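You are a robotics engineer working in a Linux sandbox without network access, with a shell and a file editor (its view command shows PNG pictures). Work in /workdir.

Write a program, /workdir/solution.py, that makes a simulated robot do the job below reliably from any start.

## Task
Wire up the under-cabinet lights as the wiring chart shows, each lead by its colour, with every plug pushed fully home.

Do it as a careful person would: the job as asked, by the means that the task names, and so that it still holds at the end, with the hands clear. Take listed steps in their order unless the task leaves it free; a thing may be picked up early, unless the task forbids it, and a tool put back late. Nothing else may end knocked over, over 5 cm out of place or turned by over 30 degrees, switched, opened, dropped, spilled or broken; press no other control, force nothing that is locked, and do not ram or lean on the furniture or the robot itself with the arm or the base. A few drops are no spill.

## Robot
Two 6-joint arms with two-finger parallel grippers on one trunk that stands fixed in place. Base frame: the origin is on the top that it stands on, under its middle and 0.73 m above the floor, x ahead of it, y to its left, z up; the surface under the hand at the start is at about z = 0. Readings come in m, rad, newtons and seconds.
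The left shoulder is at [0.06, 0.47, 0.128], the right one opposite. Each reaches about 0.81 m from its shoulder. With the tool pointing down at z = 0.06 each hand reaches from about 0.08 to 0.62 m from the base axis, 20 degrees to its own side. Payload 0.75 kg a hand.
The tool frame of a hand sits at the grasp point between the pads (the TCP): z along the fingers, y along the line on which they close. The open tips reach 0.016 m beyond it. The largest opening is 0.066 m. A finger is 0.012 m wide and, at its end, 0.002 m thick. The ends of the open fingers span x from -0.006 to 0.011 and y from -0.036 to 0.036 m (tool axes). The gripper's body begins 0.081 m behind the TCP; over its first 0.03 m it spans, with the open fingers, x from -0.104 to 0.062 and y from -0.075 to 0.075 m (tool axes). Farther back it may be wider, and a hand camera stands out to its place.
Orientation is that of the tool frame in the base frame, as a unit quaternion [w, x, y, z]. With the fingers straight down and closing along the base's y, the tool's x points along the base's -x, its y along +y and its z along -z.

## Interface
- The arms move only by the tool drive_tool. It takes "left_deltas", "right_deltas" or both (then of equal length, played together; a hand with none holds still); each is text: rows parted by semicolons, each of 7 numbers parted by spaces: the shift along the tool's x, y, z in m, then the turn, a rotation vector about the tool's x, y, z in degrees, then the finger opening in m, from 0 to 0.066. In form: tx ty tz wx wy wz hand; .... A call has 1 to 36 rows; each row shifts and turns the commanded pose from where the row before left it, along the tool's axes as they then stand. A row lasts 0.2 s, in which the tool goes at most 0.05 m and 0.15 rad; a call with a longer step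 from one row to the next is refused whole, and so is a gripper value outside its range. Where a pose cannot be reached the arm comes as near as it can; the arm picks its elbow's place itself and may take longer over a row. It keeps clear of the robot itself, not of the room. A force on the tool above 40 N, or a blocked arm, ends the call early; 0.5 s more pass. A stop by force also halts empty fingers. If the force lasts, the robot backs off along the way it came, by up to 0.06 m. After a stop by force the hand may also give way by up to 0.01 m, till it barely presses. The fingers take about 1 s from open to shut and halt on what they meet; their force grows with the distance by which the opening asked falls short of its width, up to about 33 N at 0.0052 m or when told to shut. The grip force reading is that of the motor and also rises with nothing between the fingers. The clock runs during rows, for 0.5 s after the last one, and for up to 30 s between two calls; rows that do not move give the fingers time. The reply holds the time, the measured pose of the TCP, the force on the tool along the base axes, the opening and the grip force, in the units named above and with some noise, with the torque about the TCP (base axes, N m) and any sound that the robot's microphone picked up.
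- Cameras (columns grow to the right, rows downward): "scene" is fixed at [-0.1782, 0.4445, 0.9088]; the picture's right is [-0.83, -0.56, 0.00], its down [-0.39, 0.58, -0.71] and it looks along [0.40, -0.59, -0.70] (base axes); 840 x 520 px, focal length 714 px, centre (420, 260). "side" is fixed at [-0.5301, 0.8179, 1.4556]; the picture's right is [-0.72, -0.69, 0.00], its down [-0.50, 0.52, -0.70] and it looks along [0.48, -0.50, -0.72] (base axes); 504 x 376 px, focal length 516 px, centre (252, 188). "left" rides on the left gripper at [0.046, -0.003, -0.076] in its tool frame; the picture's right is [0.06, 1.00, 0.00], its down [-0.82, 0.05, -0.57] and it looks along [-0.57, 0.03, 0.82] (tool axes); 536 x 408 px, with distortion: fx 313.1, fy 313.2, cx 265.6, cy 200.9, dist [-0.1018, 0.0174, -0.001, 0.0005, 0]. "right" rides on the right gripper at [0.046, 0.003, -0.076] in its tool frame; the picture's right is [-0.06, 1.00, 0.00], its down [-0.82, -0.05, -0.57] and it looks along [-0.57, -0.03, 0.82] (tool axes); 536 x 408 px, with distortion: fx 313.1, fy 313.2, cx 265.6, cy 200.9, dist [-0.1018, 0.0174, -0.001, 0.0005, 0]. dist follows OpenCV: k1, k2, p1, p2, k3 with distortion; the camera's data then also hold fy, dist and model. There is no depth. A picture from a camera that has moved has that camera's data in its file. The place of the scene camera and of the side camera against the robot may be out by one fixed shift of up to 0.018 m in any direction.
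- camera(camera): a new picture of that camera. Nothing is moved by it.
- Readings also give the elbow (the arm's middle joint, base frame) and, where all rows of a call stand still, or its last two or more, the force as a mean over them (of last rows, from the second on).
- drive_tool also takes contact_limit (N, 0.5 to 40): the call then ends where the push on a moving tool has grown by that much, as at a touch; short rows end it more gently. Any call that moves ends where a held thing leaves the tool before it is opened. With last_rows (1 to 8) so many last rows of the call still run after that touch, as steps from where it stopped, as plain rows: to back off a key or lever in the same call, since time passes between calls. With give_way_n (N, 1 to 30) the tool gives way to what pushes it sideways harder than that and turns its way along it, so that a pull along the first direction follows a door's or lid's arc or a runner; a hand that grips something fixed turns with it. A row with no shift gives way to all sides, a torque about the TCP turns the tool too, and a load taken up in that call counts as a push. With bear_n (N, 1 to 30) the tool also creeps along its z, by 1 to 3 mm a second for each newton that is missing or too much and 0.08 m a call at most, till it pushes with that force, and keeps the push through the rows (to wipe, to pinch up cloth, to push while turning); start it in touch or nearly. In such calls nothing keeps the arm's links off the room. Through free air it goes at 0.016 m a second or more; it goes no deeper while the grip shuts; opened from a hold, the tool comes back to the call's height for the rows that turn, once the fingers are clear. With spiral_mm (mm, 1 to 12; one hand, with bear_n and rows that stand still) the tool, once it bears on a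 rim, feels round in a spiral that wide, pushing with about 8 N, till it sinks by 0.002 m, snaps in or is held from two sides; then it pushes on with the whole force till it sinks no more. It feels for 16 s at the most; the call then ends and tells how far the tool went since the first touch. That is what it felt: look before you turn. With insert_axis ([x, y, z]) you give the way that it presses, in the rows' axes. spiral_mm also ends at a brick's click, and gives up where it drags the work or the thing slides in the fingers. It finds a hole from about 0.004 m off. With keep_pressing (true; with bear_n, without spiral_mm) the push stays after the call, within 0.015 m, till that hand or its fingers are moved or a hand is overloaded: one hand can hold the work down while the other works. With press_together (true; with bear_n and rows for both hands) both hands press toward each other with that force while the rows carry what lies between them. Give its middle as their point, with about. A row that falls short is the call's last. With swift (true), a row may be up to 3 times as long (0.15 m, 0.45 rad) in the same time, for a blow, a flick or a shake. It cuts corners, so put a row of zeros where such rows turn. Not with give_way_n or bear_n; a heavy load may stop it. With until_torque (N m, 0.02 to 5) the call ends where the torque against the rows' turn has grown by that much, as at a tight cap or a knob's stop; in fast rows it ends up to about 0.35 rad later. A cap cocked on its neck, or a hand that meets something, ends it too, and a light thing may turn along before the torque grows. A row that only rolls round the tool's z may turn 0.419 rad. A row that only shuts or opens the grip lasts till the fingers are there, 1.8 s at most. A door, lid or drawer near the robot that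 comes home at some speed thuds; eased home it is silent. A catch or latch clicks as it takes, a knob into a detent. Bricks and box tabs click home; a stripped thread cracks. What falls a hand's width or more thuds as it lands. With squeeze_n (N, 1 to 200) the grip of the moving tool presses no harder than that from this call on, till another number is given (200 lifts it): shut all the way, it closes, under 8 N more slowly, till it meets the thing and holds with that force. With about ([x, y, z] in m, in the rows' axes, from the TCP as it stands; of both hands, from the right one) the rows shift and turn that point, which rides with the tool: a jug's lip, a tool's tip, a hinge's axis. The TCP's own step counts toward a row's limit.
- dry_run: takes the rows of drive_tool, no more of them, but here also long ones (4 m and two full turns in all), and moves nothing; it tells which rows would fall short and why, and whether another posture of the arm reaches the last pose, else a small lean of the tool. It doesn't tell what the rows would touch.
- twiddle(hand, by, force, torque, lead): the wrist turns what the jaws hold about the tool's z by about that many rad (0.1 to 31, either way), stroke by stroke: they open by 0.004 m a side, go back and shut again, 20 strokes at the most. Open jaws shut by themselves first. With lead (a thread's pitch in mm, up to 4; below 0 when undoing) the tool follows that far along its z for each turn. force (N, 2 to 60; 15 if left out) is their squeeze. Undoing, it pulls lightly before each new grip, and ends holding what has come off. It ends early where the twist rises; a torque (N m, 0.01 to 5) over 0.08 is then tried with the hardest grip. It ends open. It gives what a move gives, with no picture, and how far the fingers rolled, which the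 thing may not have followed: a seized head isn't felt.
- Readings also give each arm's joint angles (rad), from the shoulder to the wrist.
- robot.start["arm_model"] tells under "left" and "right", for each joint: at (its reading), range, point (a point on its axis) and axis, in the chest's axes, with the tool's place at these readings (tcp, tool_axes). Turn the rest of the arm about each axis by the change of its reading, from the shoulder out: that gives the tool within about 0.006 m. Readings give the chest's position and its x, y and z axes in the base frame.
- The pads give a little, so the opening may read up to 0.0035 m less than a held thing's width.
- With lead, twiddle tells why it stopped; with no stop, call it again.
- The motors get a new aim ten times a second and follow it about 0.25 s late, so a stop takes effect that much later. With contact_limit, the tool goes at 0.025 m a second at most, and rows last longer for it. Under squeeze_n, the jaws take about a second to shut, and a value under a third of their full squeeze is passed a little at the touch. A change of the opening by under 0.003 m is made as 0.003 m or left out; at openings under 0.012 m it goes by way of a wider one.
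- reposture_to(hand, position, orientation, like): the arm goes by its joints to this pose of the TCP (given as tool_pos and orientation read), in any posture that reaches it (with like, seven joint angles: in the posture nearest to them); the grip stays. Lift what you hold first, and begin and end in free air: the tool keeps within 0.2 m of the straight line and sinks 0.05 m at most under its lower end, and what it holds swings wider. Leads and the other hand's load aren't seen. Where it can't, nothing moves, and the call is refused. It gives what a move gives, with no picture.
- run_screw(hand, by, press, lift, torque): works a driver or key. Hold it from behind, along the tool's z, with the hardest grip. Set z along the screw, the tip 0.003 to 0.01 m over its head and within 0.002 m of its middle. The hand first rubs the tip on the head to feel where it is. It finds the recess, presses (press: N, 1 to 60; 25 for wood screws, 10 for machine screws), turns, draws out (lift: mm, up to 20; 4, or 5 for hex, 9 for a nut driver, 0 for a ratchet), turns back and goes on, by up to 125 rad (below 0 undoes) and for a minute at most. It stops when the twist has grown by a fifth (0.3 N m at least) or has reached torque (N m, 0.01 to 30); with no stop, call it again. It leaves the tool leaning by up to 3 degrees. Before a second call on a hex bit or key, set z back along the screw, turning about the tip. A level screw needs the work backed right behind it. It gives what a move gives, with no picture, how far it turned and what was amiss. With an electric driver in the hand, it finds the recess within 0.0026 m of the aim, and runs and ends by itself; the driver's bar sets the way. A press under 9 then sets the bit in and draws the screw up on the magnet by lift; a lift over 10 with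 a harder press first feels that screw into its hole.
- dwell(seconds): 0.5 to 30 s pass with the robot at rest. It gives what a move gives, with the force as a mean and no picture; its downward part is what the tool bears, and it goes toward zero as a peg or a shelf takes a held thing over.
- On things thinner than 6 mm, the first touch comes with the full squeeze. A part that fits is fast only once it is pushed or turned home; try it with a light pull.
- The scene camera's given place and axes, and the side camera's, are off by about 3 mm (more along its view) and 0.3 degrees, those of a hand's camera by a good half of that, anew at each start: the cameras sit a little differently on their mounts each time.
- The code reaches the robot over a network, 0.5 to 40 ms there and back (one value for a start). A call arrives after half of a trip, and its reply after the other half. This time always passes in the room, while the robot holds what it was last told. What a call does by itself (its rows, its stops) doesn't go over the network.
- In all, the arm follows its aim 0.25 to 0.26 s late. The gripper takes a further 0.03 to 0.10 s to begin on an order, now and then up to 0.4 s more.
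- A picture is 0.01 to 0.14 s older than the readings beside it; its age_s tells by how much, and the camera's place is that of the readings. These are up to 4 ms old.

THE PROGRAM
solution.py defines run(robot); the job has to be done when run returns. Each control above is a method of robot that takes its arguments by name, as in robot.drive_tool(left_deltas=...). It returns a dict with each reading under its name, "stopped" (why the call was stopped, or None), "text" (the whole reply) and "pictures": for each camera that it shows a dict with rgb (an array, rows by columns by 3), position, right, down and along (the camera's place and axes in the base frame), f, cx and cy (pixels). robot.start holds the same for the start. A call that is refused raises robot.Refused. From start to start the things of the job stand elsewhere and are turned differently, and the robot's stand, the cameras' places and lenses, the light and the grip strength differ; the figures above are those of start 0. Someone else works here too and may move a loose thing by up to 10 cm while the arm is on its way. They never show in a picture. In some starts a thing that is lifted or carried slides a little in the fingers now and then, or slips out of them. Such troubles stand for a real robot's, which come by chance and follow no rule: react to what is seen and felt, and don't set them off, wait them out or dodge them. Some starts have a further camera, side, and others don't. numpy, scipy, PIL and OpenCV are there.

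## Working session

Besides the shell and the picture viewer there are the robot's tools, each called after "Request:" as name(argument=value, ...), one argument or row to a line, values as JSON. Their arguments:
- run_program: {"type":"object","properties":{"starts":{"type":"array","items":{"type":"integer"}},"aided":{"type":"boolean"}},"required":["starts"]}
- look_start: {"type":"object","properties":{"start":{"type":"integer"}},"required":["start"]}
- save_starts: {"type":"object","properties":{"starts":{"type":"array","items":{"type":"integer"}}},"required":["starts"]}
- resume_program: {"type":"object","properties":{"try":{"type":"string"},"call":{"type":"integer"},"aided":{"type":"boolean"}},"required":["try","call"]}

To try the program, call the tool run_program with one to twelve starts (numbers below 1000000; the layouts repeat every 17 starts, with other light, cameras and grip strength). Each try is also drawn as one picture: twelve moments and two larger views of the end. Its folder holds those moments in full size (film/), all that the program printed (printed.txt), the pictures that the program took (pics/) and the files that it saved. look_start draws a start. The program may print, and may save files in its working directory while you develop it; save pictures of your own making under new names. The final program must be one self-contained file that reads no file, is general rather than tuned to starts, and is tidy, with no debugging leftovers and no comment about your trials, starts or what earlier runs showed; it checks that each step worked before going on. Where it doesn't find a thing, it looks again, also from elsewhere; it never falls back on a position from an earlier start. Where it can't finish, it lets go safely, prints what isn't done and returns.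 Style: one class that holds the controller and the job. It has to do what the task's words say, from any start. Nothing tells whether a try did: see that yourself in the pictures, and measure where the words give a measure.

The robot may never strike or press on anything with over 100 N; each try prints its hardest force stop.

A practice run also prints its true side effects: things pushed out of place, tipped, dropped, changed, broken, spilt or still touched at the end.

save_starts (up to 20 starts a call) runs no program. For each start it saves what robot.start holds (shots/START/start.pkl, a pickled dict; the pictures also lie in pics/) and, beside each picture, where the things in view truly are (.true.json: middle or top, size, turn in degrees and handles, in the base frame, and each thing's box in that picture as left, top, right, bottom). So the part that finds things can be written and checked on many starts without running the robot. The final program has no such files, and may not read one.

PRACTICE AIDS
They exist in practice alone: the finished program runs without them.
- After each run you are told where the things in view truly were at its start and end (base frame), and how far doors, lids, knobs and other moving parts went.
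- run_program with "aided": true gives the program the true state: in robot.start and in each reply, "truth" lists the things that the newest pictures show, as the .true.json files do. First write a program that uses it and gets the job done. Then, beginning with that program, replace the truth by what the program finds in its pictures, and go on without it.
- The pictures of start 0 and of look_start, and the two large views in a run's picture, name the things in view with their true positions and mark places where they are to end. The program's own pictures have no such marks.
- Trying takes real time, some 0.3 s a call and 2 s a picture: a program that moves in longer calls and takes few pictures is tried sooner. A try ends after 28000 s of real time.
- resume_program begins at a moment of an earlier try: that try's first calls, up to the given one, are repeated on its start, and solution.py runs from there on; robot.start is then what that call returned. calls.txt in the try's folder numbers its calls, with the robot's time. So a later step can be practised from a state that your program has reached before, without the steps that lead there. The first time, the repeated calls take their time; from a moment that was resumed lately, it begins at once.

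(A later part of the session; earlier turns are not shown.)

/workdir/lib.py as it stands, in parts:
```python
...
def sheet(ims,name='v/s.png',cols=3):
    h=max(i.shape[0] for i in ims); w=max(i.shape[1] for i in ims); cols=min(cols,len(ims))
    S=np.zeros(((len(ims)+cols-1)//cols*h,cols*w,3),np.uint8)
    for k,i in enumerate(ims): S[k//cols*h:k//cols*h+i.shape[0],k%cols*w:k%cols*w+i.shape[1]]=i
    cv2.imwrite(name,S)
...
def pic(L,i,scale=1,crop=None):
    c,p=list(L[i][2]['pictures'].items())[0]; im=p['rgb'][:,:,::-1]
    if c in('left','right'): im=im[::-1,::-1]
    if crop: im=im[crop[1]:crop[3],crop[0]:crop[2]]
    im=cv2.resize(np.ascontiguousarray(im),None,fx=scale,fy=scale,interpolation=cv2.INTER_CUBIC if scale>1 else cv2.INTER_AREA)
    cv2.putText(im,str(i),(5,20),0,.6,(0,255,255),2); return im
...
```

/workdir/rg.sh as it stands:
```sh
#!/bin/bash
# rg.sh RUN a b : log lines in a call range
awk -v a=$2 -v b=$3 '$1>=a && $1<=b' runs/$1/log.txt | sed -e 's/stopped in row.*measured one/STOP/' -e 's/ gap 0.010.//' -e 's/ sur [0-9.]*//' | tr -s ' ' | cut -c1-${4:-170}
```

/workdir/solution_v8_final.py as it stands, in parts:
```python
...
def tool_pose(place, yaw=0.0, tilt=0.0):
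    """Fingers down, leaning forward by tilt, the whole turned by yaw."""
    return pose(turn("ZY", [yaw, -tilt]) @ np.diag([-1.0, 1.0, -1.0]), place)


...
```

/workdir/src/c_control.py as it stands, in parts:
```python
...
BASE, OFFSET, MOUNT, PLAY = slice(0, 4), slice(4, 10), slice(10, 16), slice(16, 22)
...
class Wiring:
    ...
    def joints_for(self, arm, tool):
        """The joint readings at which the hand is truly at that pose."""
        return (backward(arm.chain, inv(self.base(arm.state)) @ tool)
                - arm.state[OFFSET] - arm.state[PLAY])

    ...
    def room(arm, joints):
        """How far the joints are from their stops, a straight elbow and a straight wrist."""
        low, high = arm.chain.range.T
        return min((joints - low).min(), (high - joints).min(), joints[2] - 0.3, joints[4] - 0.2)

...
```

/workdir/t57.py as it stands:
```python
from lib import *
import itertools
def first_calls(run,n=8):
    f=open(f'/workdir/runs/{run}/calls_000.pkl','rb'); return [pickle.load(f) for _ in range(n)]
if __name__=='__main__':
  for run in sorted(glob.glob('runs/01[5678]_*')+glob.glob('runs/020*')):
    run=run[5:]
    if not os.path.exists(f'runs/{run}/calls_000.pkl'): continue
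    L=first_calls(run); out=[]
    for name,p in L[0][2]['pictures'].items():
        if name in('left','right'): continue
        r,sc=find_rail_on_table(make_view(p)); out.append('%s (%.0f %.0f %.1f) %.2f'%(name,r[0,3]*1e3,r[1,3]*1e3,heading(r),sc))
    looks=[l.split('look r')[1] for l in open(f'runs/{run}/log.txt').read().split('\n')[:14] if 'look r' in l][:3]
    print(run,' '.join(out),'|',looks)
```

Request:
run_program(
  starts=[1013,306,307,309,312,317,318,319,320,322],
  aided=true,
)

```text
start 1013: the program ran to its end; ended at 1082 s after 645 calls; force stops 0; side effects: none; picture: runs/021_start1013/film.png
truly, at the start (base frame, m): black lead middle [0.24, -0.087, 0.003]; black plug middle [0.319, -0.105, 0.006], turned -122.0 degrees; black plug middle [0.292, -0.149, 0.006], turned -122.0 degrees; white lead middle [0.259, 0.029, 0.003]; white plug middle [0.34, 0.025, 0.006], turned -111.0 degrees; white plug middle [0.321, -0.024, 0.006], turned -111.0 degrees; red lead middle [0.297, -0.57, 0.002]; red plug middle [0.377, -0.491, 0.006], turned -59.0 degrees; red plug middle [0.404, -0.535, 0.006], turned -59.0 degrees; blue lead middle [0.328, -0.156, 0.002]; blue plug middle [0.402, -0.065, 0.006], turned -78.0 degrees; blue plug middle [0.413, -0.116, 0.006], turned -78.0 degrees; yellow lead middle [0.189, -0.324, 0.002]; yellow plug middle [0.297, -0.294, 0.006], turned -88.0 degrees; yellow plug middle [0.299, -0.346, 0.006], turned -88.0 degrees; hot water header middle [0.409, 0.527, 0.026], turned -90.0 degrees
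truly, at the end (base frame, m): black lead middle [0.227, -0.059, 0.003]; black plug middle [0.308, -0.061, 0.006], turned -115.0 degrees; black plug middle [0.286, -0.118, 0.006], turned -113.0 degrees; white lead middle [0.274, 0.111, 0.003]; white plug middle [0.345, 0.151, 0.006], turned -83.0 degrees; white plug middle [0.353, 0.097, 0.006], turned -77.0 degrees; red lead middle [0.352, -0.294, 0.011]; red plug middle [0.441, -0.172, 0.026], turned -89.0 degrees; red plug middle [0.441, -0.417, 0.026], turned -91.0 degrees; blue lead middle [0.342, -0.296, 0.013]; blue plug middle [0.441, -0.212, 0.026], turned -90.0 degrees; blue plug middle [0.441, -0.325, 0.026], turned -90.0 degrees; yellow lead middle [0.355, -0.38, 0.012]; yellow plug middle [0.441, -0.252, 0.026], turned -89.0 degrees; yellow plug middle [0.441, -0.509, 0.026], turned -90.0 degrees; blue handled valve middle [0.314, 0.3, 0.03], turned -102.0 degrees
ble: the left hand's camera does not see the rail
Trouble: the left hand's camera does not see the rail
Trouble: the left hand's camera does not see the rail
Trouble: the left hand's camera does not see the rail
Trouble: the left hand's camera does not see the rail
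Trouble: the left hand's camera does not see the rail
Trouble: the left hand's camera does not see the rail
Trouble: the left hand's camera does not see the rail
Trouble: the left hand's camera does not see the rail
Trouble: the left hand's camera does not see the rail
Trouble: the left hand's camera does not see the rail
Trouble: the left hand's camera does not see the rail
Trouble: the left hand's camera does not see the rail
Trouble: the left hand's camera does not see the rail
Trouble: the left hand's camera does not see the rail
Trouble: the left hand's camera does not see the rail
Trouble: the left hand's camera does not see the rail
Trouble: the left hand's camera does not see the rail
Trouble: the left hand's camera does not see the rail
Trouble: the left hand's camera does not see the rail
Trouble: the left hand's camera does not see the rail
Trouble: the left hand's camera does not see the rail
Trouble: the left hand's camera does not see the rail
Trouble: the left hand's camera does not see the rail
Trouble: the left hand's camera does not see the rail
Trouble: the left hand's camera does not see the rail
Trouble: the left hand's camera does not see the rail
Trouble: the left hand's camera does not see the rail
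Trouble: the left hand's camera does not see the rail
Trouble: the left hand's camera does not see the rail
Trouble: the left hand's camera does not see the rail
Trouble: the left hand's camera does not see the rail
Trouble: the left hand's camera does not see the rail
Trouble: the left hand's camera does not see the rail
Trouble: the left hand's camera does not see the rail
Trouble: the left hand's camera does not see the rail
Trouble: the left hand's camera does not see the rail
Trouble: the left hand's camera does not see the rail
Trouble: the left hand's camera does not see the rail
Trouble: the left hand's camera does not see the rail
Trouble: the left hand's camera does not see the rail
Trouble: the left hand's camera does not see the rail
Not done: the black lead is not plugged into 'supply out'.
Not done: the black lead is not plugged into 'dimmer in'.
Not done: the white lead is not plugged into 'dimmer out'.
Not done: the white lead is not plugged into 'splitter in'.

start 306: the program ran to its end; ended at 1678 s after 1093 calls; force stops 1, the hardest at 59 N; side effects: none; picture: runs/021_start306/film.png
truly, at the start (base frame, m): black lead middle [0.325, -0.023, 0.003]; black plug middle [0.41, -0.026, 0.006], turned -127.0 degrees; black plug middle [0.379, -0.068, 0.006], turned -127.0 degrees; white lead middle [0.236, 0.062, 0.003]; white plug middle [0.317, 0.058, 0.006], turned -112.0 degrees; white plug middle [0.298, 0.01, 0.006], turned -112.0 degrees; red lead middle [0.261, -0.553, 0.002]; red plug middle [0.355, -0.49, 0.006], turned -69.0 degrees; red plug middle [0.373, -0.538, 0.006], turned -69.0 degrees; blue lead middle [0.3, -0.232, 0.002]; blue plug middle [0.4, -0.191, 0.006], turned -74.0 degrees; blue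 plug middle [0.414, -0.241, 0.006], turned -74.0 degrees; yellow lead middle [0.209, -0.288, 0.002]; yellow plug middle [0.321, -0.278, 0.006], turned -98.0 degrees; yellow plug middle [0.314, -0.33, 0.006], turned -98.0 degrees; hot water header middle [0.409, 0.527, 0.026], turned -90.0 degrees
truly, at the end (base frame, m): black lead middle [0.325, -0.023, 0.003]; black plug middle [0.41, -0.026, 0.006], turned -127.0 degrees; black plug middle [0.379, -0.068, 0.006], turned -127.0 degrees; white lead middle [0.237, -0.113, 0.003]; white plug middle [0.305, -0.07, 0.006], turned -83.0 degrees; white plug middle [0.32, -0.137, 0.006], turned -86.0 degrees; red lead middle [0.352, -0.291, 0.01]; red plug middle [0.441, -0.172, 0.026], turned -90.0 degrees; red plug middle [0.441, -0.417, 0.026], turned -91.0 degrees; blue lead middle [0.335, -0.258, 0.013]; blue plug middle [0.441, -0.212, 0.026], turned -90.0 degrees; blue plug middle [0.441, -0.325, 0.026], turned -90.0 degrees; yellow lead middle [0.371, -0.378, 0.022]; yellow plug middle [0.441, -0.509, 0.026], turned -90.0 degrees; yellow plug middle [0.441, -0.252, 0.026], turned -89.0 degrees; blue handled valve middle [0.389, 0.298, 0.03], turned -86.0 degrees
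ble: the left hand's camera does not see the rail
Trouble: the left hand's camera does not see the rail
Trouble: the left hand's camera does not see the rail
Trouble: the left hand's camera does not see the rail
Trouble: the left hand's camera does not see the rail
Trouble: the left hand's camera does not see the rail
Trouble: the left hand's camera does not see the rail
Trouble: the left hand's camera does not see the rail
Trouble: the left hand's camera does not see the rail
Trouble: the left hand's camera does not see the rail
Trouble: the left hand's camera does not see the rail
Trouble: the left hand's camera does not see the rail
Trouble: the left hand's camera does not see the rail
Trouble: the left hand's camera does not see the rail
Trouble: the left hand's camera does not see the rail
Trouble: the left hand's camera does not see the rail
Trouble: the left hand's camera does not see the rail
Trouble: the left hand's camera does not see the rail
Trouble: the left hand's camera does not see the rail
Trouble: the left hand's camera does not see the rail
Trouble: the left hand's camera does not see the rail
Trouble: the left hand's camera does not see the rail
Trouble: the left hand's camera does not see the rail
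Trouble: the left hand's camera does not see the rail
Trouble: the left hand's camera does not see the rail
Trouble: the left hand's camera does not see the rail
Trouble: the left hand's camera does not see the rail
Trouble: the left hand's camera does not see the rail
Trouble: the left hand's camera does not see the rail
Trouble: the left hand's camera does not see the rail
Trouble: the left hand's camera does not see the rail
Trouble: the left hand's camera does not see the rail
Trouble: the left hand's camera does not see the rail
Trouble: the left hand's camera does not see the rail
Trouble: the left hand's camera does not see the rail
Trouble: the left hand's camera does not see the rail
Trouble: the left hand's camera does not see the rail
Trouble: the left hand's camera does not see the rail
Trouble: the left hand's camera does not see the rail
Trouble: the left hand's camera does not see the rail
Trouble: the left hand's camera does not see the rail
Trouble: the left hand's camera does not see the rail
Not done: the black lead is not plugged into 'supply out'.
Not done: the black lead is not plugged into 'dimmer in'.
Not done: the white lead is not plugged into 'dimmer out'.
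Not done: the white lead is not plugged into 'splitter in'.

start 307: the program ran to its end; ended at 1035 s after 777 calls; force stops 0; side effects: none; picture: runs/021_start307/film.png
truly, at the start (base frame, m): black lead middle [0.25, -0.155, 0.003]; black plug middle [0.298, -0.09, 0.006], turned -55.0 degrees; black plug middle [0.328, -0.133, 0.006], turned -55.0 degrees; white lead middle [0.301, 0.067, 0.003]; white plug middle [0.381, 0.06, 0.006], turned -114.0 degrees; white plug middle [0.36, 0.012, 0.006], turned -114.0 degrees; red lead middle [0.286, -0.456, 0.002]; red plug middle [0.389, -0.412, 0.006], turned -80.0 degrees; red plug middle [0.398, -0.463, 0.006], turned -80.0 degrees; blue lead middle [0.309, -0.111, 0.005]; blue plug middle [0.418, -0.083, 0.006], turned -93.0 degrees; blue plug middle [0.415, -0.135, 0.006], turned -93.0 degrees; yellow lead middle [0.215, -0.306, 0.002]; yellow plug middle [0.326, -0.325, 0.006], turned -113.0 degrees; yellow plug middle [0.305, -0.373, 0.006], turned -113.0 degrees; hot water header middle [0.409, 0.527, 0.026], turned -90.0 degrees
truly, at the end (base frame, m): black lead middle [0.366, 0.008, 0.016]; black plug middle [0.441, 0.045, 0.026], turned -90.0 degrees; black plug middle [0.441, -0.03, 0.026], turned -90.0 degrees; white lead middle [0.367, -0.1, 0.013]; white plug middle [0.441, -0.07, 0.026], turned -90.0 degrees; white plug middle [0.441, -0.132, 0.026], turned -90.0 degrees; red lead middle [0.352, -0.294, 0.011]; red plug middle [0.441, -0.172, 0.026], turned -89.0 degrees; red plug middle [0.441, -0.417, 0.026], turned -90.0 degrees; blue lead middle [0.339, -0.289, 0.013]; blue plug middle [0.441, -0.212, 0.026], turned -90.0 degrees; blue plug middle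 [0.441, -0.325, 0.026], turned -90.0 degrees; yellow lead middle [0.355, -0.38, 0.012]; yellow plug middle [0.441, -0.252, 0.026], turned -89.0 degrees; yellow plug middle [0.441, -0.509, 0.026], turned -90.0 degrees; blue handled valve middle [0.314, 0.3, 0.03], turned -102.0 degrees
Trouble: the blue plug is not under the hand
Trouble: the lead has slipped out of the fingers
Trouble: the lead has slipped out of the fingers

start 309: the program ran to its end; ended at 1380 s after 1011 calls; force stops 0; side effects: none; picture: runs/021_start309/film.png
truly, at the start (base frame, m): black lead middle [0.325, 0.019, 0.003]; black plug middle [0.401, 0.045, 0.006], turned -89.0 degrees; black plug middle [0.402, -0.007, 0.006], turned -89.0 degrees; white lead middle [0.347, 0.133, 0.003]; white plug middle [0.426, 0.146, 0.006], turned -99.0 degrees; white plug middle [0.418, 0.094, 0.006], turned -99.0 degrees; red lead middle [0.295, -0.458, 0.002]; red plug middle [0.405, -0.438, 0.006], turned -93.0 degrees; red plug middle [0.403, -0.49, 0.006], turned -93.0 degrees; blue lead middle [0.279, -0.25, 0.002]; blue plug middle [0.355, -0.167, 0.006], turned -56.0 degrees; blue plug middle [0.384, -0.21, 0.006], turned -56.0 degrees; yellow lead middle [0.287, -0.351, 0.002]; yellow plug middle [0.371, -0.276, 0.006], turned -61.0 degrees; yellow plug middle [0.396, -0.321, 0.006], turned -61.0 degrees; blue tube middle [0.3, 0.262, 0.051], turned -90.0 degrees
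truly, at the end (base frame, m): black lead middle [0.366, 0.058, 0.018]; black plug middle [0.441, 0.095, 0.026], turned -90.0 degrees; black plug middle [0.441, 0.02, 0.026], turned -90.0 degrees; white lead middle [0.365, -0.051, 0.018]; white plug middle [0.441, -0.02, 0.026], turned -90.0 degrees; white plug middle [0.441, -0.082, 0.026], turned -90.0 degrees; red lead middle [0.352, -0.244, 0.011]; red plug middle [0.441, -0.122, 0.026], turned -89.0 degrees; red plug middle [0.441, -0.367, 0.026], turned -90.0 degrees; blue lead middle [0.334, -0.22, 0.012]; blue plug middle [0.441, -0.162, 0.026], turned -90.0 degrees; blue plug middle [0.441, -0.275, 0.026], turned -90.0 degrees; yellow lead middle [0.356, -0.328, 0.013]; yellow plug middle [0.441, -0.202, 0.026], turned -89.0 degrees; yellow plug middle [0.441, -0.459, 0.026], turned -90.0 degrees; blue handled valve middle [0.314, 0.35, 0.03], turned -102.0 degrees
Trouble: the held thing has left the tool
Trouble: the held thing has left the tool
Trouble: the held thing has left the tool
Trouble: the fingers hold more than the blue plug
Trouble: the fingers hold more than the white plug

start 312: the program ran to its end; ended at 1414 s after 1013 calls; force stops 0; side effects: none; picture: runs/021_start312/film.png
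truly, at the start (base frame, m): black lead middle [0.312, -0.049, 0.003]; black plug middle [0.392, -0.035, 0.006], turned -98.0 degrees; black plug middle [0.384, -0.086, 0.006], turned -98.0 degrees; white lead middle [0.299, 0.047, 0.003]; white plug middle [0.364, 0.095, 0.006], turned -73.0 degrees; white plug middle [0.38, 0.045, 0.006], turned -73.0 degrees; red lead middle [0.218, -0.34, 0.003]; red plug middle [0.328, -0.37, 0.006], turned -117.0 degrees; red plug middle [0.3, -0.415, 0.006], turned -117.0 degrees; blue lead middle [0.273, -0.12, 0.002]; blue plug middle [0.384, -0.136, 0.006], turned -112.0 degrees; blue plug middle [0.365, -0.185, 0.006], turned -112.0 degrees; yellow lead middle [0.21, -0.263, 0.003]; yellow plug middle [0.317, -0.225, 0.006], turned -82.0 degrees; yellow plug middle [0.321, -0.276, 0.006], turned -84.0 degrees; copper hammer arrester middle [0.465, 0.349, 0.05], turned -90.0 degrees
truly, at the end (base frame, m): black lead middle [0.367, 0.047, 0.021]; black plug middle [0.441, 0.094, 0.026], turned -89.0 degrees; black plug middle [0.441, 0.02, 0.026], turned -90.0 degrees; white lead middle [0.365, -0.051, 0.017]; white plug middle [0.441, -0.02, 0.026], turned -90.0 degrees; white plug middle [0.441, -0.082, 0.026], turned -90.0 degrees; red lead middle [0.353, -0.244, 0.012]; red plug middle [0.441, -0.122, 0.026], turned -74.0 degrees; red plug middle [0.441, -0.367, 0.026], turned -91.0 degrees; blue lead middle [0.334, -0.217, 0.013]; blue plug middle [0.441, -0.162, 0.026], turned -90.0 degrees; blue plug middle [0.441, -0.275, 0.026], turned -90.0 degrees; yellow lead middle [0.356, -0.328, 0.013]; yellow plug middle [0.441, -0.202, 0.026], turned -90.0 degrees; yellow plug middle [0.441, -0.459, 0.026], turned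 -90.0 degrees; blue handled valve middle [0.314, 0.35, 0.03], turned -102.0 degrees
Trouble: the held thing has left the tool
Trouble: the lead has slipped out of the fingers
Trouble: the yellow plug is not under the hand
Trouble: the lead has slipped out of the fingers
Trouble: the fingers hold more than the white plug

start 317: the program ran to its end; ended at 1095 s after 819 calls; force stops 0; side effects: none; picture: runs/021_start317/film.png
truly, at the start (base frame, m): black lead middle [0.336, -0.102, 0.003]; black plug middle [0.388, -0.039, 0.006], turned -58.0 degrees; black plug middle [0.415, -0.084, 0.006], turned -58.0 degrees; white lead middle [0.19, 0.055, 0.003]; white plug middle [0.271, 0.046, 0.006], turned -114.0 degrees; white plug middle [0.249, -0.001, 0.006], turned -114.0 degrees; red lead middle [0.308, -0.397, 0.002]; red plug middle [0.416, -0.43, 0.006], turned -120.0 degrees; red plug middle [0.39, -0.475, 0.006], turned -120.0 degrees; blue lead middle [0.274, -0.195, 0.002]; blue plug middle [0.385, -0.209, 0.006], turned -111.0 degrees; blue plug middle [0.367, -0.258, 0.006], turned -111.0 degrees; yellow lead middle [0.288, -0.303, 0.002]; yellow plug middle [0.4, -0.313, 0.006], turned -108.0 degrees; yellow plug middle [0.383, -0.363, 0.006], turned -108.0 degrees; hot water header middle [0.409, 0.527, 0.026], turned -90.0 degrees
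truly, at the end (base frame, m): black lead middle [0.365, 0.008, 0.017]; black plug middle [0.441, 0.045, 0.026], turned -90.0 degrees; black plug middle [0.441, -0.03, 0.026], turned -90.0 degrees; white lead middle [0.365, -0.101, 0.016]; white plug middle [0.441, -0.07, 0.026], turned -90.0 degrees; white plug middle [0.441, -0.132, 0.026], turned -90.0 degrees; red lead middle [0.352, -0.294, 0.012]; red plug middle [0.441, -0.172, 0.026], turned -90.0 degrees; red plug middle [0.441, -0.417, 0.026], turned -90.0 degrees; blue lead middle [0.334, -0.27, 0.013]; blue plug middle [0.441, -0.212, 0.026], turned -90.0 degrees; blue plug middle [0.441, -0.325, 0.026], turned -90.0 degrees; yellow lead middle [0.356, -0.379, 0.013]; yellow plug middle [0.441, -0.252, 0.026], turned -89.0 degrees; yellow plug middle [0.441, -0.509, 0.026], turned -90.0 degrees; blue handled valve middle [0.314, 0.3, 0.03], turned -102.0 degrees
Trouble: the held thing has left the tool
Trouble: the white plug is not under the hand
Trouble: the lead has slipped out of the fingers

start 318: the program ran to its end; ended at 1696 s after 1246 calls; force stops 0; side effects: none; picture: runs/021_start318/film.png
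truly, at the start (base frame, m): black lead middle [0.313, -0.069, 0.003]; black plug middle [0.369, -0.01, 0.006], turned -61.0 degrees; black plug middle [0.393, -0.055, 0.006], turned -61.0 degrees; white lead middle [0.28, 0.062, 0.003]; white plug middle [0.354, 0.095, 0.006], turned -85.0 degrees; white plug middle [0.359, 0.043, 0.006], turned -85.0 degrees; red lead middle [0.296, -0.423, 0.002]; red plug middle [0.409, -0.449, 0.006], turned -117.0 degrees; red plug middle [0.381, -0.493, 0.006], turned -111.0 degrees; blue lead middle [0.279, -0.254, 0.002]; blue plug middle [0.353, -0.17, 0.006], turned -55.0 degrees; blue plug middle [0.383, -0.213, 0.006], turned -55.0 degrees; yellow lead middle [0.263, -0.397, 0.003]; yellow plug middle [0.367, -0.353, 0.006], turned -81.0 degrees; yellow plug middle [0.376, -0.405, 0.006], turned -81.0 degrees; hot water header middle [0.409, 0.527, 0.026], turned -90.0 degrees
truly, at the end (base frame, m): black lead middle [0.366, 0.008, 0.017]; black plug middle [0.441, 0.045, 0.026], turned -90.0 degrees; black plug middle [0.441, -0.03, 0.026], turned -90.0 degrees; white lead middle [0.366, -0.103, 0.015]; white plug middle [0.441, -0.07, 0.026], turned -90.0 degrees; white plug middle [0.441, -0.132, 0.026], turned -90.0 degrees; red lead middle [0.352, -0.294, 0.011]; red plug middle [0.441, -0.172, 0.026], turned -90.0 degrees; red plug middle [0.441, -0.417, 0.026], turned -91.0 degrees; blue lead middle [0.334, -0.271, 0.013]; blue plug middle [0.441, -0.212, 0.026], turned -90.0 degrees; blue plug middle [0.441, -0.325, 0.026], turned -90.0 degrees; yellow lead middle [0.356, -0.379, 0.017]; yellow plug middle [0.441, -0.509, 0.026], turned 89.0 degrees; yellow plug middle [0.441, -0.252, 0.026], turned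 91.0 degrees; blue handled valve middle [0.314, 0.3, 0.03], turned -102.0 degrees
Trouble: the lead has slipped out of the fingers
Trouble: the red plug is not under the hand
Trouble: the lead has slipped out of the fingers
Trouble: the yellow plug is not under the hand
Trouble: the yellow plug is not under the hand
Trouble: the lead has slipped out of the fingers

start 319: the program ran to its end; ended at 1308 s after 834 calls; force stops 0; side effects: none; picture: runs/021_start319/film.png
truly, at the start (base frame, m): black lead middle [0.238, -0.135, 0.003]; black plug middle [0.316, -0.115, 0.006], turned -94.0 degrees; black plug middle [0.313, -0.167, 0.006], turned -94.0 degrees; white lead middle [0.326, 0.041, 0.003]; white plug middle [0.389, 0.092, 0.006], turned -70.0 degrees; white plug middle [0.407, 0.043, 0.006], turned -70.0 degrees; red lead middle [0.327, -0.572, 0.002]; red plug middle [0.41, -0.495, 0.006], turned -60.0 degrees; red plug middle [0.436, -0.541, 0.006], turned -60.0 degrees; blue lead middle [0.312, -0.207, 0.002]; blue plug middle [0.421, -0.172, 0.006], turned -88.0 degrees; blue plug middle [0.422, -0.224, 0.006], turned -88.0 degrees; yellow lead middle [0.32, -0.323, 0.002]; yellow plug middle [0.431, -0.344, 0.006], turned -114.0 degrees; yellow plug middle [0.41, -0.391, 0.006], turned -114.0 degrees; hot water header middle [0.409, 0.527, 0.026], turned -90.0 degrees
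truly, at the end (base frame, m): black lead middle [0.273, -0.053, 0.003]; black plug middle [0.344, -0.012, 0.006], turned -84.0 degrees; black plug middle [0.354, -0.08, 0.006], turned -89.0 degrees; white lead middle [0.274, 0.11, 0.003]; white plug middle [0.343, 0.156, 0.006], turned -77.0 degrees; white plug middle [0.355, 0.094, 0.006], turned -78.0 degrees; red lead middle [0.352, -0.294, 0.011]; red plug middle [0.441, -0.172, 0.026], turned -89.0 degrees; red plug middle [0.441, -0.417, 0.026], turned -91.0 degrees; blue lead middle [0.335, -0.273, 0.012]; blue plug middle [0.441, -0.212, 0.026], turned -90.0 degrees; blue plug middle [0.441, -0.325, 0.026], turned -90.0 degrees; yellow lead middle [0.357, -0.383, 0.013]; yellow plug middle [0.441, -0.252, 0.026], turned -90.0 degrees; yellow plug middle [0.441, -0.509, 0.026], turned -91.0 degrees; blue handled valve middle [0.314, 0.3, 0.03], turned -102.0 degrees
ble: the left hand's camera does not see the rail
Trouble: the left hand's camera does not see the rail
Trouble: the left hand's camera does not see the rail
Trouble: the left hand's camera does not see the rail
Trouble: the left hand's camera does not see the rail
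Trouble: the left hand's camera does not see the rail
Trouble: the left hand's camera does not see the rail
Trouble: the left hand's camera does not see the rail
Trouble: the left hand's camera does not see the rail
Trouble: the left hand's camera does not see the rail
Trouble: the left hand's camera does not see the rail
Trouble: the left hand's camera does not see the rail
Trouble: the left hand's camera does not see the rail
Trouble: the left hand's camera does not see the rail
Trouble: the left hand's camera does not see the rail
Trouble: the left hand's camera does not see the rail
Trouble: the left hand's camera does not see the rail
Trouble: the left hand's camera does not see the rail
Trouble: the left hand's camera does not see the rail
Trouble: the left hand's camera does not see the rail
Trouble: the left hand's camera does not see the rail
Trouble: the left hand's camera does not see the rail
Trouble: the left hand's camera does not see the rail
Trouble: the left hand's camera does not see the rail
Trouble: the left hand's camera does not see the rail
Trouble: the left hand's camera does not see the rail
Trouble: the left hand's camera does not see the rail
Trouble: the left hand's camera does not see the rail
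Trouble: the left hand's camera does not see the rail
Trouble: the left hand's camera does not see the rail
Trouble: the left hand's camera does not see the rail
Trouble: the left hand's camera does not see the rail
Trouble: the left hand's camera does not see the rail
Trouble: the left hand's camera does not see the rail
Trouble: the left hand's camera does not see the rail
Trouble: the left hand's camera does not see the rail
Trouble: the left hand's camera does not see the rail
Trouble: the left hand's camera does not see the rail
Trouble: the left hand's camera does not see the rail
Trouble: the left hand's camera does not see the rail
Trouble: the left hand's camera does not see the rail
Trouble: the left hand's camera does not see the rail
Not done: the black lead is not plugged into 'supply out'.
Not done: the black lead is not plugged into 'dimmer in'.
Not done: the white lead is not plugged into 'dimmer out'.
Not done: the white lead is not plugged into 'splitter in'.

start 320: the program ran to its end; ended at 1103 s after 675 calls; force stops 0; side effects: none; picture: runs/021_start320/film.png
truly, at the start (base frame, m): black lead middle [0.24, -0.097, 0.003]; black plug middle [0.321, -0.098, 0.006], turned -109.0 degrees; black plug middle [0.304, -0.147, 0.006], turned -109.0 degrees; white lead middle [0.332, -0.052, 0.003]; white plug middle [0.396, -0.002, 0.006], turned -71.0 degrees; white plug middle [0.413, -0.051, 0.006], turned -71.0 degrees; red lead middle [0.292, -0.444, 0.002]; red plug middle [0.404, -0.462, 0.006], turned -114.0 degrees; red plug middle [0.383, -0.509, 0.006], turned -115.0 degrees; blue lead middle [0.306, -0.171, 0.002]; blue plug middle [0.402, -0.107, 0.006], turned -97.0 degrees; blue plug middle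 [0.396, -0.158, 0.006], turned -97.0 degrees; yellow lead middle [0.289, -0.332, 0.002]; yellow plug middle [0.409, -0.336, 0.006], turned -93.0 degrees; yellow plug middle [0.38, -0.379, 0.006], turned -101.0 degrees; hot water header middle [0.409, 0.527, 0.026], turned -90.0 degrees
truly, at the end (base frame, m): black lead middle [0.24, -0.096, 0.003]; black plug middle [0.321, -0.098, 0.006], turned -109.0 degrees; black plug middle [0.305, -0.141, 0.006], turned -104.0 degrees; white lead middle [0.202, 0.007, 0.003]; white plug middle [0.268, 0.053, 0.006], turned -80.0 degrees; white plug middle [0.286, -0.011, 0.006], turned -83.0 degrees; red lead middle [0.353, -0.294, 0.01]; red plug middle [0.441, -0.172, 0.026], turned -89.0 degrees; red plug middle [0.441, -0.417, 0.026], turned -91.0 degrees; blue lead middle [0.348, -0.264, 0.013]; blue plug middle [0.441, -0.325, 0.026], turned -90.0 degrees; blue plug middle [0.441, -0.212, 0.026], turned -90.0 degrees; yellow lead middle [0.358, -0.384, 0.012]; yellow plug middle [0.441, -0.252, 0.026], turned -90.0 degrees; yellow plug middle [0.441, -0.509, 0.026], turned -90.0 degrees; blue handled valve middle [0.314, 0.3, 0.03], turned -102.0 degrees
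ble: the left hand's camera does not see the rail
Trouble: the left hand's camera does not see the rail
Trouble: the left hand's camera does not see the rail
Trouble: the left hand's camera does not see the rail
Trouble: the left hand's camera does not see the rail
Trouble: the left hand's camera does not see the rail
Trouble: the left hand's camera does not see the rail
Trouble: the left hand's camera does not see the rail
Trouble: the left hand's camera does not see the rail
Trouble: the left hand's camera does not see the rail
Trouble: the left hand's camera does not see the rail
Trouble: the left hand's camera does not see the rail
Trouble: the left hand's camera does not see the rail
Trouble: the left hand's camera does not see the rail
Trouble: the left hand's camera does not see the rail
Trouble: the left hand's camera does not see the rail
Trouble: the left hand's camera does not see the rail
Trouble: the left hand's camera does not see the rail
Trouble: the left hand's camera does not see the rail
Trouble: the left hand's camera does not see the rail
Trouble: the left hand's camera does not see the rail
Trouble: the left hand's camera does not see the rail
Trouble: the left hand's camera does not see the rail
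Trouble: the left hand's camera does not see the rail
Trouble: the left hand's camera does not see the rail
Trouble: the left hand's camera does not see the rail
Trouble: the left hand's camera does not see the rail
Trouble: the left hand's camera does not see the rail
Trouble: the left hand's camera does not see the rail
Trouble: the left hand's camera does not see the rail
Trouble: the left hand's camera does not see the rail
Trouble: the left hand's camera does not see the rail
Trouble: the left hand's camera does not see the rail
Trouble: the left hand's camera does not see the rail
Trouble: the left hand's camera does not see the rail
Trouble: the left hand's camera does not see the rail
Trouble: the left hand's camera does not see the rail
Trouble: the left hand's camera does not see the rail
Trouble: the left hand's camera does not see the rail
Trouble: the left hand's camera does not see the rail
Trouble: the left hand's camera does not see the rail
Trouble: the left hand's camera does not see the rail
Not done: the black lead is not plugged into 'supply out'.
Not done: the black lead is not plugged into 'dimmer in'.
Not done: the white lead is not plugged into 'dimmer out'.
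Not done: the white lead is not plugged into 'splitter in'.

start 322: the program ran to its end; ended at 1298 s after 946 calls; force stops 0; side effects: none; picture: runs/021_start322/film.png
truly, at the start (base frame, m): black lead middle [0.236, -0.141, 0.003]; black plug middle [0.313, -0.117, 0.006], turned -91.0 degrees; black plug middle [0.312, -0.169, 0.006], turned -91.0 degrees; white lead middle [0.254, 0.018, 0.003]; white plug middle [0.333, 0.038, 0.006], turned -94.0 degrees; white plug middle [0.329, -0.014, 0.006], turned -94.0 degrees; red lead middle [0.322, -0.436, 0.002]; red plug middle [0.432, -0.411, 0.006], turned -90.0 degrees; red plug middle [0.432, -0.463, 0.006], turned -90.0 degrees; blue lead middle [0.306, -0.132, 0.006]; blue plug middle [0.415, -0.16, 0.006], turned -123.0 degrees; blue plug middle [0.386, -0.203, 0.006], turned -123.0 degrees; yellow lead middle [0.266, -0.273, 0.002]; yellow plug middle [0.377, -0.259, 0.006], turned -96.0 degrees; yellow plug middle [0.372, -0.311, 0.006], turned -96.0 degrees; blue tube middle [0.3, 0.262, 0.051], turned -90.0 degrees
truly, at the end (base frame, m): black lead middle [0.366, 0.061, 0.019]; black plug middle [0.441, 0.095, 0.026], turned -90.0 degrees; black plug middle [0.441, 0.02, 0.026], turned -90.0 degrees; white lead middle [0.365, -0.051, 0.018]; white plug middle [0.441, -0.02, 0.026], turned -90.0 degrees; white plug middle [0.441, -0.082, 0.026], turned -90.0 degrees; red lead middle [0.352, -0.244, 0.011]; red plug middle [0.441, -0.122, 0.026], turned -90.0 degrees; red plug middle [0.441, -0.367, 0.026], turned -90.0 degrees; blue lead middle [0.336, -0.229, 0.015]; blue plug middle [0.441, -0.162, 0.026], turned -89.0 degrees; blue plug middle [0.441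, -0.275, 0.026], turned -90.0 degrees; yellow lead middle [0.356, -0.33, 0.014]; yellow plug middle [0.441, -0.202, 0.026], turned -90.0 degrees; yellow plug middle [0.441, -0.459, 0.027], turned -90.0 degrees; blue handled valve middle [0.314, 0.35, 0.03], turned -102.0 degrees
Trouble: the held thing has left the tool
Trouble: the red plug is not under the hand
Trouble: the held thing has left the tool
```

```bash
cd /workdir; for s in 1013 306 319 320; do echo == $s; n=$(grep -m1 "does not see" runs/021_start$s/log.txt | cut -d' ' -f1); ./rg.sh 021_start$s $((n-6)) $((n+4)) 150 | head -14; done; for r in runs/021*; do head -12 $r/log.txt | grep "look r" | head -3 | awk '{printf "%s:%s sh %s sup %s sur %s | ", $1,$4,$6,$8,$10}'; grep "look l" $r/log.txt | head -3 | awk '{printf "L%s:%s sh %s sup %s | ", $1,$4,$6,$8}'; echo; done
```

```text
== 1013
499 look r 1 sh 0.78 sup 141
499 SURVEY bla(-147,171,-27)0.83 bla(-169,115,-21)0.80 whi(-99,329,12)0.79 whi(-108,384,9)0.75
499 CHOOSE black (-147,171,-27) supply out
500 move r to [-147.0 171.0 110.0] err [2.7 1.7 0.3] F [ 8.2 11.5 0.7] gap 0.0656 sag [0.9 -16.5 -12.2 3.1 2.2 -3.4]
501 look r 1 sh 0.94 sup 214
501 PLAN black (-148,171,-27) left tilt 25 [-4.0 0.0 13.1] cost 1.6 crowd 0.0 0/0 0/0 0/0 0/0 0/0
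502 move r to [-133.3 -182.7 302.3] err [-3.8 -2.4 5.6] F [ 0.9 0.4 -4.2] gap 0.0656 sag [4.7 -7.5 -10.7 3.1 -1.6 2.8]
503 move l to [-141.3 657.3 302.3] err [1.8 -1.6 -2.8] F [0.6 0.4 3.4] gap 0.0660 sag [-3.5 -4.2 0.6 0.5 -0.1 -2.2]
504 move l to [-90.0 320.0 220.0] err [0.1 2.8 -6.8] F [-5.6 9.2 -3.5] gap 0.0660 sag [-4.5 -7.1 -8.4 8.0 -0.3 -4.1]
505 look l 1 sh 0.84 sup 206
505 TROUBLE in wire_one the left hand's camera does not see the rail
506 move l to [-90.0 320.0 220.0] err [1.8 0.3 1.2] F [-1.6 1.7 -4.5] gap 0.0660 sag [-3.1 -10.4 -1.0 9.4 -5.3 -2.5]
507 look l 1 sh 0.84 sup 184
507 TROUBLE in survey the left hand's camera does not see the rail
== 306
959 look r 1 sh 0.91 sup 159
959 SURVEY bla(-77,165,-36)0.87 bla(-45,206,-36)0.86 whi(-148,162,6)0.80 whi(-134,97,6)0.75
959 CHOOSE black (-45,206,-36) supply out
960 move r to [-60.0 206.0 110.0] err [-0.4 1.0 -2.5] F [-11.9 -13. -2.7] gap 0.0658 sag [-2.6 -21.2 1.4 -3.3 -2.8 -6.6]
961 look r 1 sh 0.81 sup 123
961 PLAN black (-43,205,-36) left tilt 25 [-4.0 0.0 13.1] cost 1.4 crowd 0.0 0/0 0/0 0/0 0/0 0/0
962 move r to [-132.6 -181.0 301.7] err [-4.3 -0.8 3.6] F [5.1 1.3 5. ] gap 0.0658 sag [-2.9 -12.2 -1.9 -3.1 -3.4 -6.0]
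963 move l to [-146.3 658.9 301.7] err [1.5 -1.5 -4.5] F [-3. -0.6 -1.3] gap 0.0659 sag [-2.6 -6.4 -0.5 -0.4 -1.5 2.1]
964 move l to [-90.0 320.0 220.0] err [-0.3 1.7 -4.3] F [-5.8 9.4 -4.3] gap 0.0659 sag [-4.8 -7.9 -7.3 7.4 -1.6 1.5]
965 look l 1 sh 0.84 sup 183
965 TROUBLE in wire_one the left hand's camera does not see the rail
966 move l to [-90.0 320.0 220.0] err [0.4 0.0 -0.9] F [ 1. -3.3 -2.9] gap 0.0659 sag [-4.7 -10.4 -5.0 8.4 -4.0 -0.6]
967 look l 1 sh 0.83 sup 186
967 TROUBLE in survey the left hand's camera does not see the rail
== 319
696 look r 1 sh 0.90 sup 240
696 SURVEY bla(-110,220,6)0.86 bla(-100,152,0)0.85 whi(-97,327,12)0.80 whi(-110,389,15)0.76
696 CHOOSE black (-110,220,6) supply out
697 move r to [-110.0 220.0 110.0] err [0.3 1.3 -0.3] F [-10. -13.1 -3.9] gap 0.0655 sag [8.8 -27.6 17.6 5.5 -13.1 -2.2]
698 look r 1 sh 0.91 sup 176
698 PLAN black (-110,220,6) left tilt 25 [-4.0 0.0 13.1] cost 1.3 crowd 0.0 0/0 0/0 0/0 0/0 0/0
699 move r to [-134.6 -177.5 301.7] err [-2.1 1.4 3.7] F [ 1.2 -0.2 -2.3] gap 0.0655 sag [6.2 -20.4 18.8 3.5 -13.0 -2.6]
700 move l to [-153.3 662.3 301.7] err [0.4 -0.7 -4.4] F [-1. 0.6 0.9] gap 0.0659 sag [-2.9 -2.1 -4.5 3.6 -0.2 -2.1]
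701 move l to [-90.0 320.0 220.0] err [1.2 -0.7 -6.2] F [-7. 11.3 -5.4] gap 0.0659 sag [-4.0 -10.4 -3.8 8.5 -0.6 -3.9]
702 look l 1 sh 0.86 sup 150
702 TROUBLE in wire_one the left hand's camera does not see the rail
703 move l to [-90.0 320.0 220.0] err [1.1 0.1 -2.7] F [ 0.4 -0.1 -4.4] gap 0.0659 sag [-2.8 -15.7 -0.4 8.2 -3.8 -3.8]
704 look l 1 sh 0.85 sup 149
704 TROUBLE in survey the left hand's camera does not see the rail
== 320
529 look r 1 sh 0.85 sup 142
529 SURVEY bla(-134,134,-18)0.86 bla(-150,90,-15)0.84 whi(-184,285,9)0.82 whi(-167,222,9)0.78
529 CHOOSE black (-134,134,-18) supply out
530 move r to [-134.0 134.0 110.0] err [0.3 0.5 -1.0] F [ 7.1 8.8 -0.4] gap 0.0661 sag [3.2 -19.0 6.9 3.5 -2.4 1.8]
531 look r 1 sh 0.80 sup 170
531 PLAN black (-133,133,-18) left tilt 30 [-5.3 0.0 13.1] cost 1.7 crowd 0.0 0/0 0/0 0/0 0/0 0/0
532 move r to [-130.6 -189.3 301.5] err [-3.0 0.7 1.7] F [ 1.2 0.2 -4.3] gap 0.0661 sag [5.2 -10.7 2.9 -2.9 -1.2 4.7]
533 move l to [-126.9 650.7 301.5] err [1.0 -0.1 -1.4] F [-2.6 -0.3 -2.3] gap 0.0661 sag [-3.2 -0.6 -1.9 0.5 -1.3 -1.9]
534 move l to [-90.0 320.0 220.0] err [0.2 1.0 -6.2] F [-5. 8.7 -3.5] gap 0.0661 sag [-5.0 -6.6 -5.2 7.2 -3.5 -3.1]
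535 look l 1 sh 0.87 sup 202
535 TROUBLE in wire_one the left hand's camera does not see the rail
536 move l to [-90.0 320.0 220.0] err [2.0 -1.1 -2.9] F [ 1.5 -2.6 -3.8] gap 0.0661 sag [-5.7 -12.5 -2.5 12.3 -2.6 -4.0]
537 look l 1 sh 0.85 sup 206
537 TROUBLE in survey the left hand's camera does not see the rail
3:1 sh 0.83 sup 178 sur 1.9 | 5:1 sh 0.85 sup 297 sur 1.3 | 7:1 sh 0.88 sup 283 sur 0.6 | L505:1 sh 0.84 sup 206 | L507:1 sh 0.84 sup 184 | L509:1 sh 0.84 sup 181 | 
3:1 sh 0.83 sup 252 sur 1.0 | 5:1 sh 0.85 sup 292 sur 0.7 | 7:1 sh 0.88 sup 280 sur 0.8 | L965:1 sh 0.84 sup 183 | L967:1 sh 0.83 sup 186 | L969:1 sh 0.84 sup 184 | 
3:1 sh 0.90 sup 214 sur 2.2 | 5:1 sh 0.85 sup 231 sur 1.4 | 7:1 sh 0.89 sup 278 sur 0.9 | 
3:1 sh 0.92 sup 283 sur 1.0 | 5:1 sh 0.90 sup 344 sur 1.0 | 7:1 sh 0.86 sup 284 sur 0.7 | L754:1 sh 0.85 sup 147 | L756:1 sh 0.88 sup 211 | L758:1 sh 0.91 sup 221 | 
3:1 sh 0.67 sup 205 sur 2.0 | 5:1 sh 0.90 sup 312 sur 1.4 | 7:1 sh 0.81 sup 273 sur 0.5 | L764:1 sh 0.84 sup 215 | L766:1 sh 0.85 sup 233 | L768:1 sh 0.89 sup 219 | 
3:1 sh 0.88 sup 201 sur 1.7 | 5:1 sh 0.82 sup 248 sur 1.4 | 7:1 sh 0.85 sup 281 sur 0.5 | L587:1 sh 0.90 sup 107 | L589:1 sh 0.85 sup 151 | L591:1 sh 0.90 sup 104 | 
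3:1 sh 0.89 sup 180 sur 2.5 | 5:1 sh 0.85 sup 327 sur 1.6 | 7:1 sh 0.86 sup 280 sur 1.2 | 
3:1 sh 0.87 sup 240 sur 1.5 | 5:1 sh 0.84 sup 295 sur 0.9 | 7:1 sh 0.82 sup 272 sur 0.6 | L702:1 sh 0.86 sup 150 | L704:1 sh 0.85 sup 149 | L706:1 sh 0.90 sup 149 | 
3:1 sh 0.84 sup 215 sur 1.5 | 5:1 sh 0.81 sup 296 sur 1.0 | 7:1 sh 0.81 sup 277 sur 0.6 | L535:1 sh 0.87 sup 202 | L537:1 sh 0.85 sup 206 | L539:1 sh 0.81 sup 175 | 
3:1 sh 0.88 sup 328 sur 1.4 | 5:1 sh 0.84 sup 304 sur 0.7 | 7:1 sh 0.88 sup 285 sur 0.9 | L797:1 sh 0.85 sup 129 | L799:1 sh 0.86 sup 201 | L801:1 sh 0.89 sup 181 | 
```

```bash
cd /workdir; cat > t60.py <<'E'
from lib import *
from t57 import first_calls
ims=[]
for s in (1013,306,312,318):
    L=first_calls(f'021_start{s}'); ims+=[pic(L,i,0.55) for i in (3,5)]
sheet(ims,cols=4)
L=first_calls('021_start1013'); w=Wiring(Record(start=L[0][2]))
for by in (0.232,0.182):
  for name,ys in (('right',(-0.1,0.14,0.03)),('left',(0.4,0.36,0.32,0.28,0.26,0.22))):
    a=w.arms[name]; a.state[BASE]=(-0.454,by,0,0)
    for lab,x,z,t in (('old',-0.08,0.22,20),('new',-0.09,0.22,15),('alt',-0.11,0.2,20),('close',-0.07,0.11,35)):
        print(by,name,lab,['%.2f'%w.room(a,w.joints_for(a,tool_pose((x,y,z),0,t))) for y in ys])
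E
python3 t60.py
```

```text
0.232 right old ['0.98', '0.77', '0.92']
0.232 right new ['0.93', '0.70', '0.85']
0.232 right alt ['0.94', '0.84', '0.98']
0.232 right close ['0.37', '0.76', '0.57']
0.232 left old ['0.89', '0.83', '0.76', '0.65', '0.51', '-0.10']
0.232 left new ['0.81', '0.76', '0.69', '0.60', '0.44', '-0.10']
0.232 left alt ['0.95', '0.90', '0.84', '0.76', '0.71', '0.38']
0.232 left close ['0.63', '0.69', '0.76', '0.76', '0.70', '0.56']
0.182 right old ['0.99', '0.62', '0.87']
0.182 right new ['0.90', '0.56', '0.80']
0.182 right alt ['0.96', '0.74', '0.93']
0.182 right close ['0.45', '0.74', '0.65']
0.182 left old ['0.94', '0.90', '0.85', '0.78', '0.74', '0.58']
0.182 left new ['0.86', '0.83', '0.78', '0.71', '0.67', '0.53']
0.182 left alt ['0.99', '0.96', '0.91', '0.85', '0.82', '0.73']
0.182 left close ['0.55', '0.61', '0.68', '0.75', '0.78', '0.73']
```

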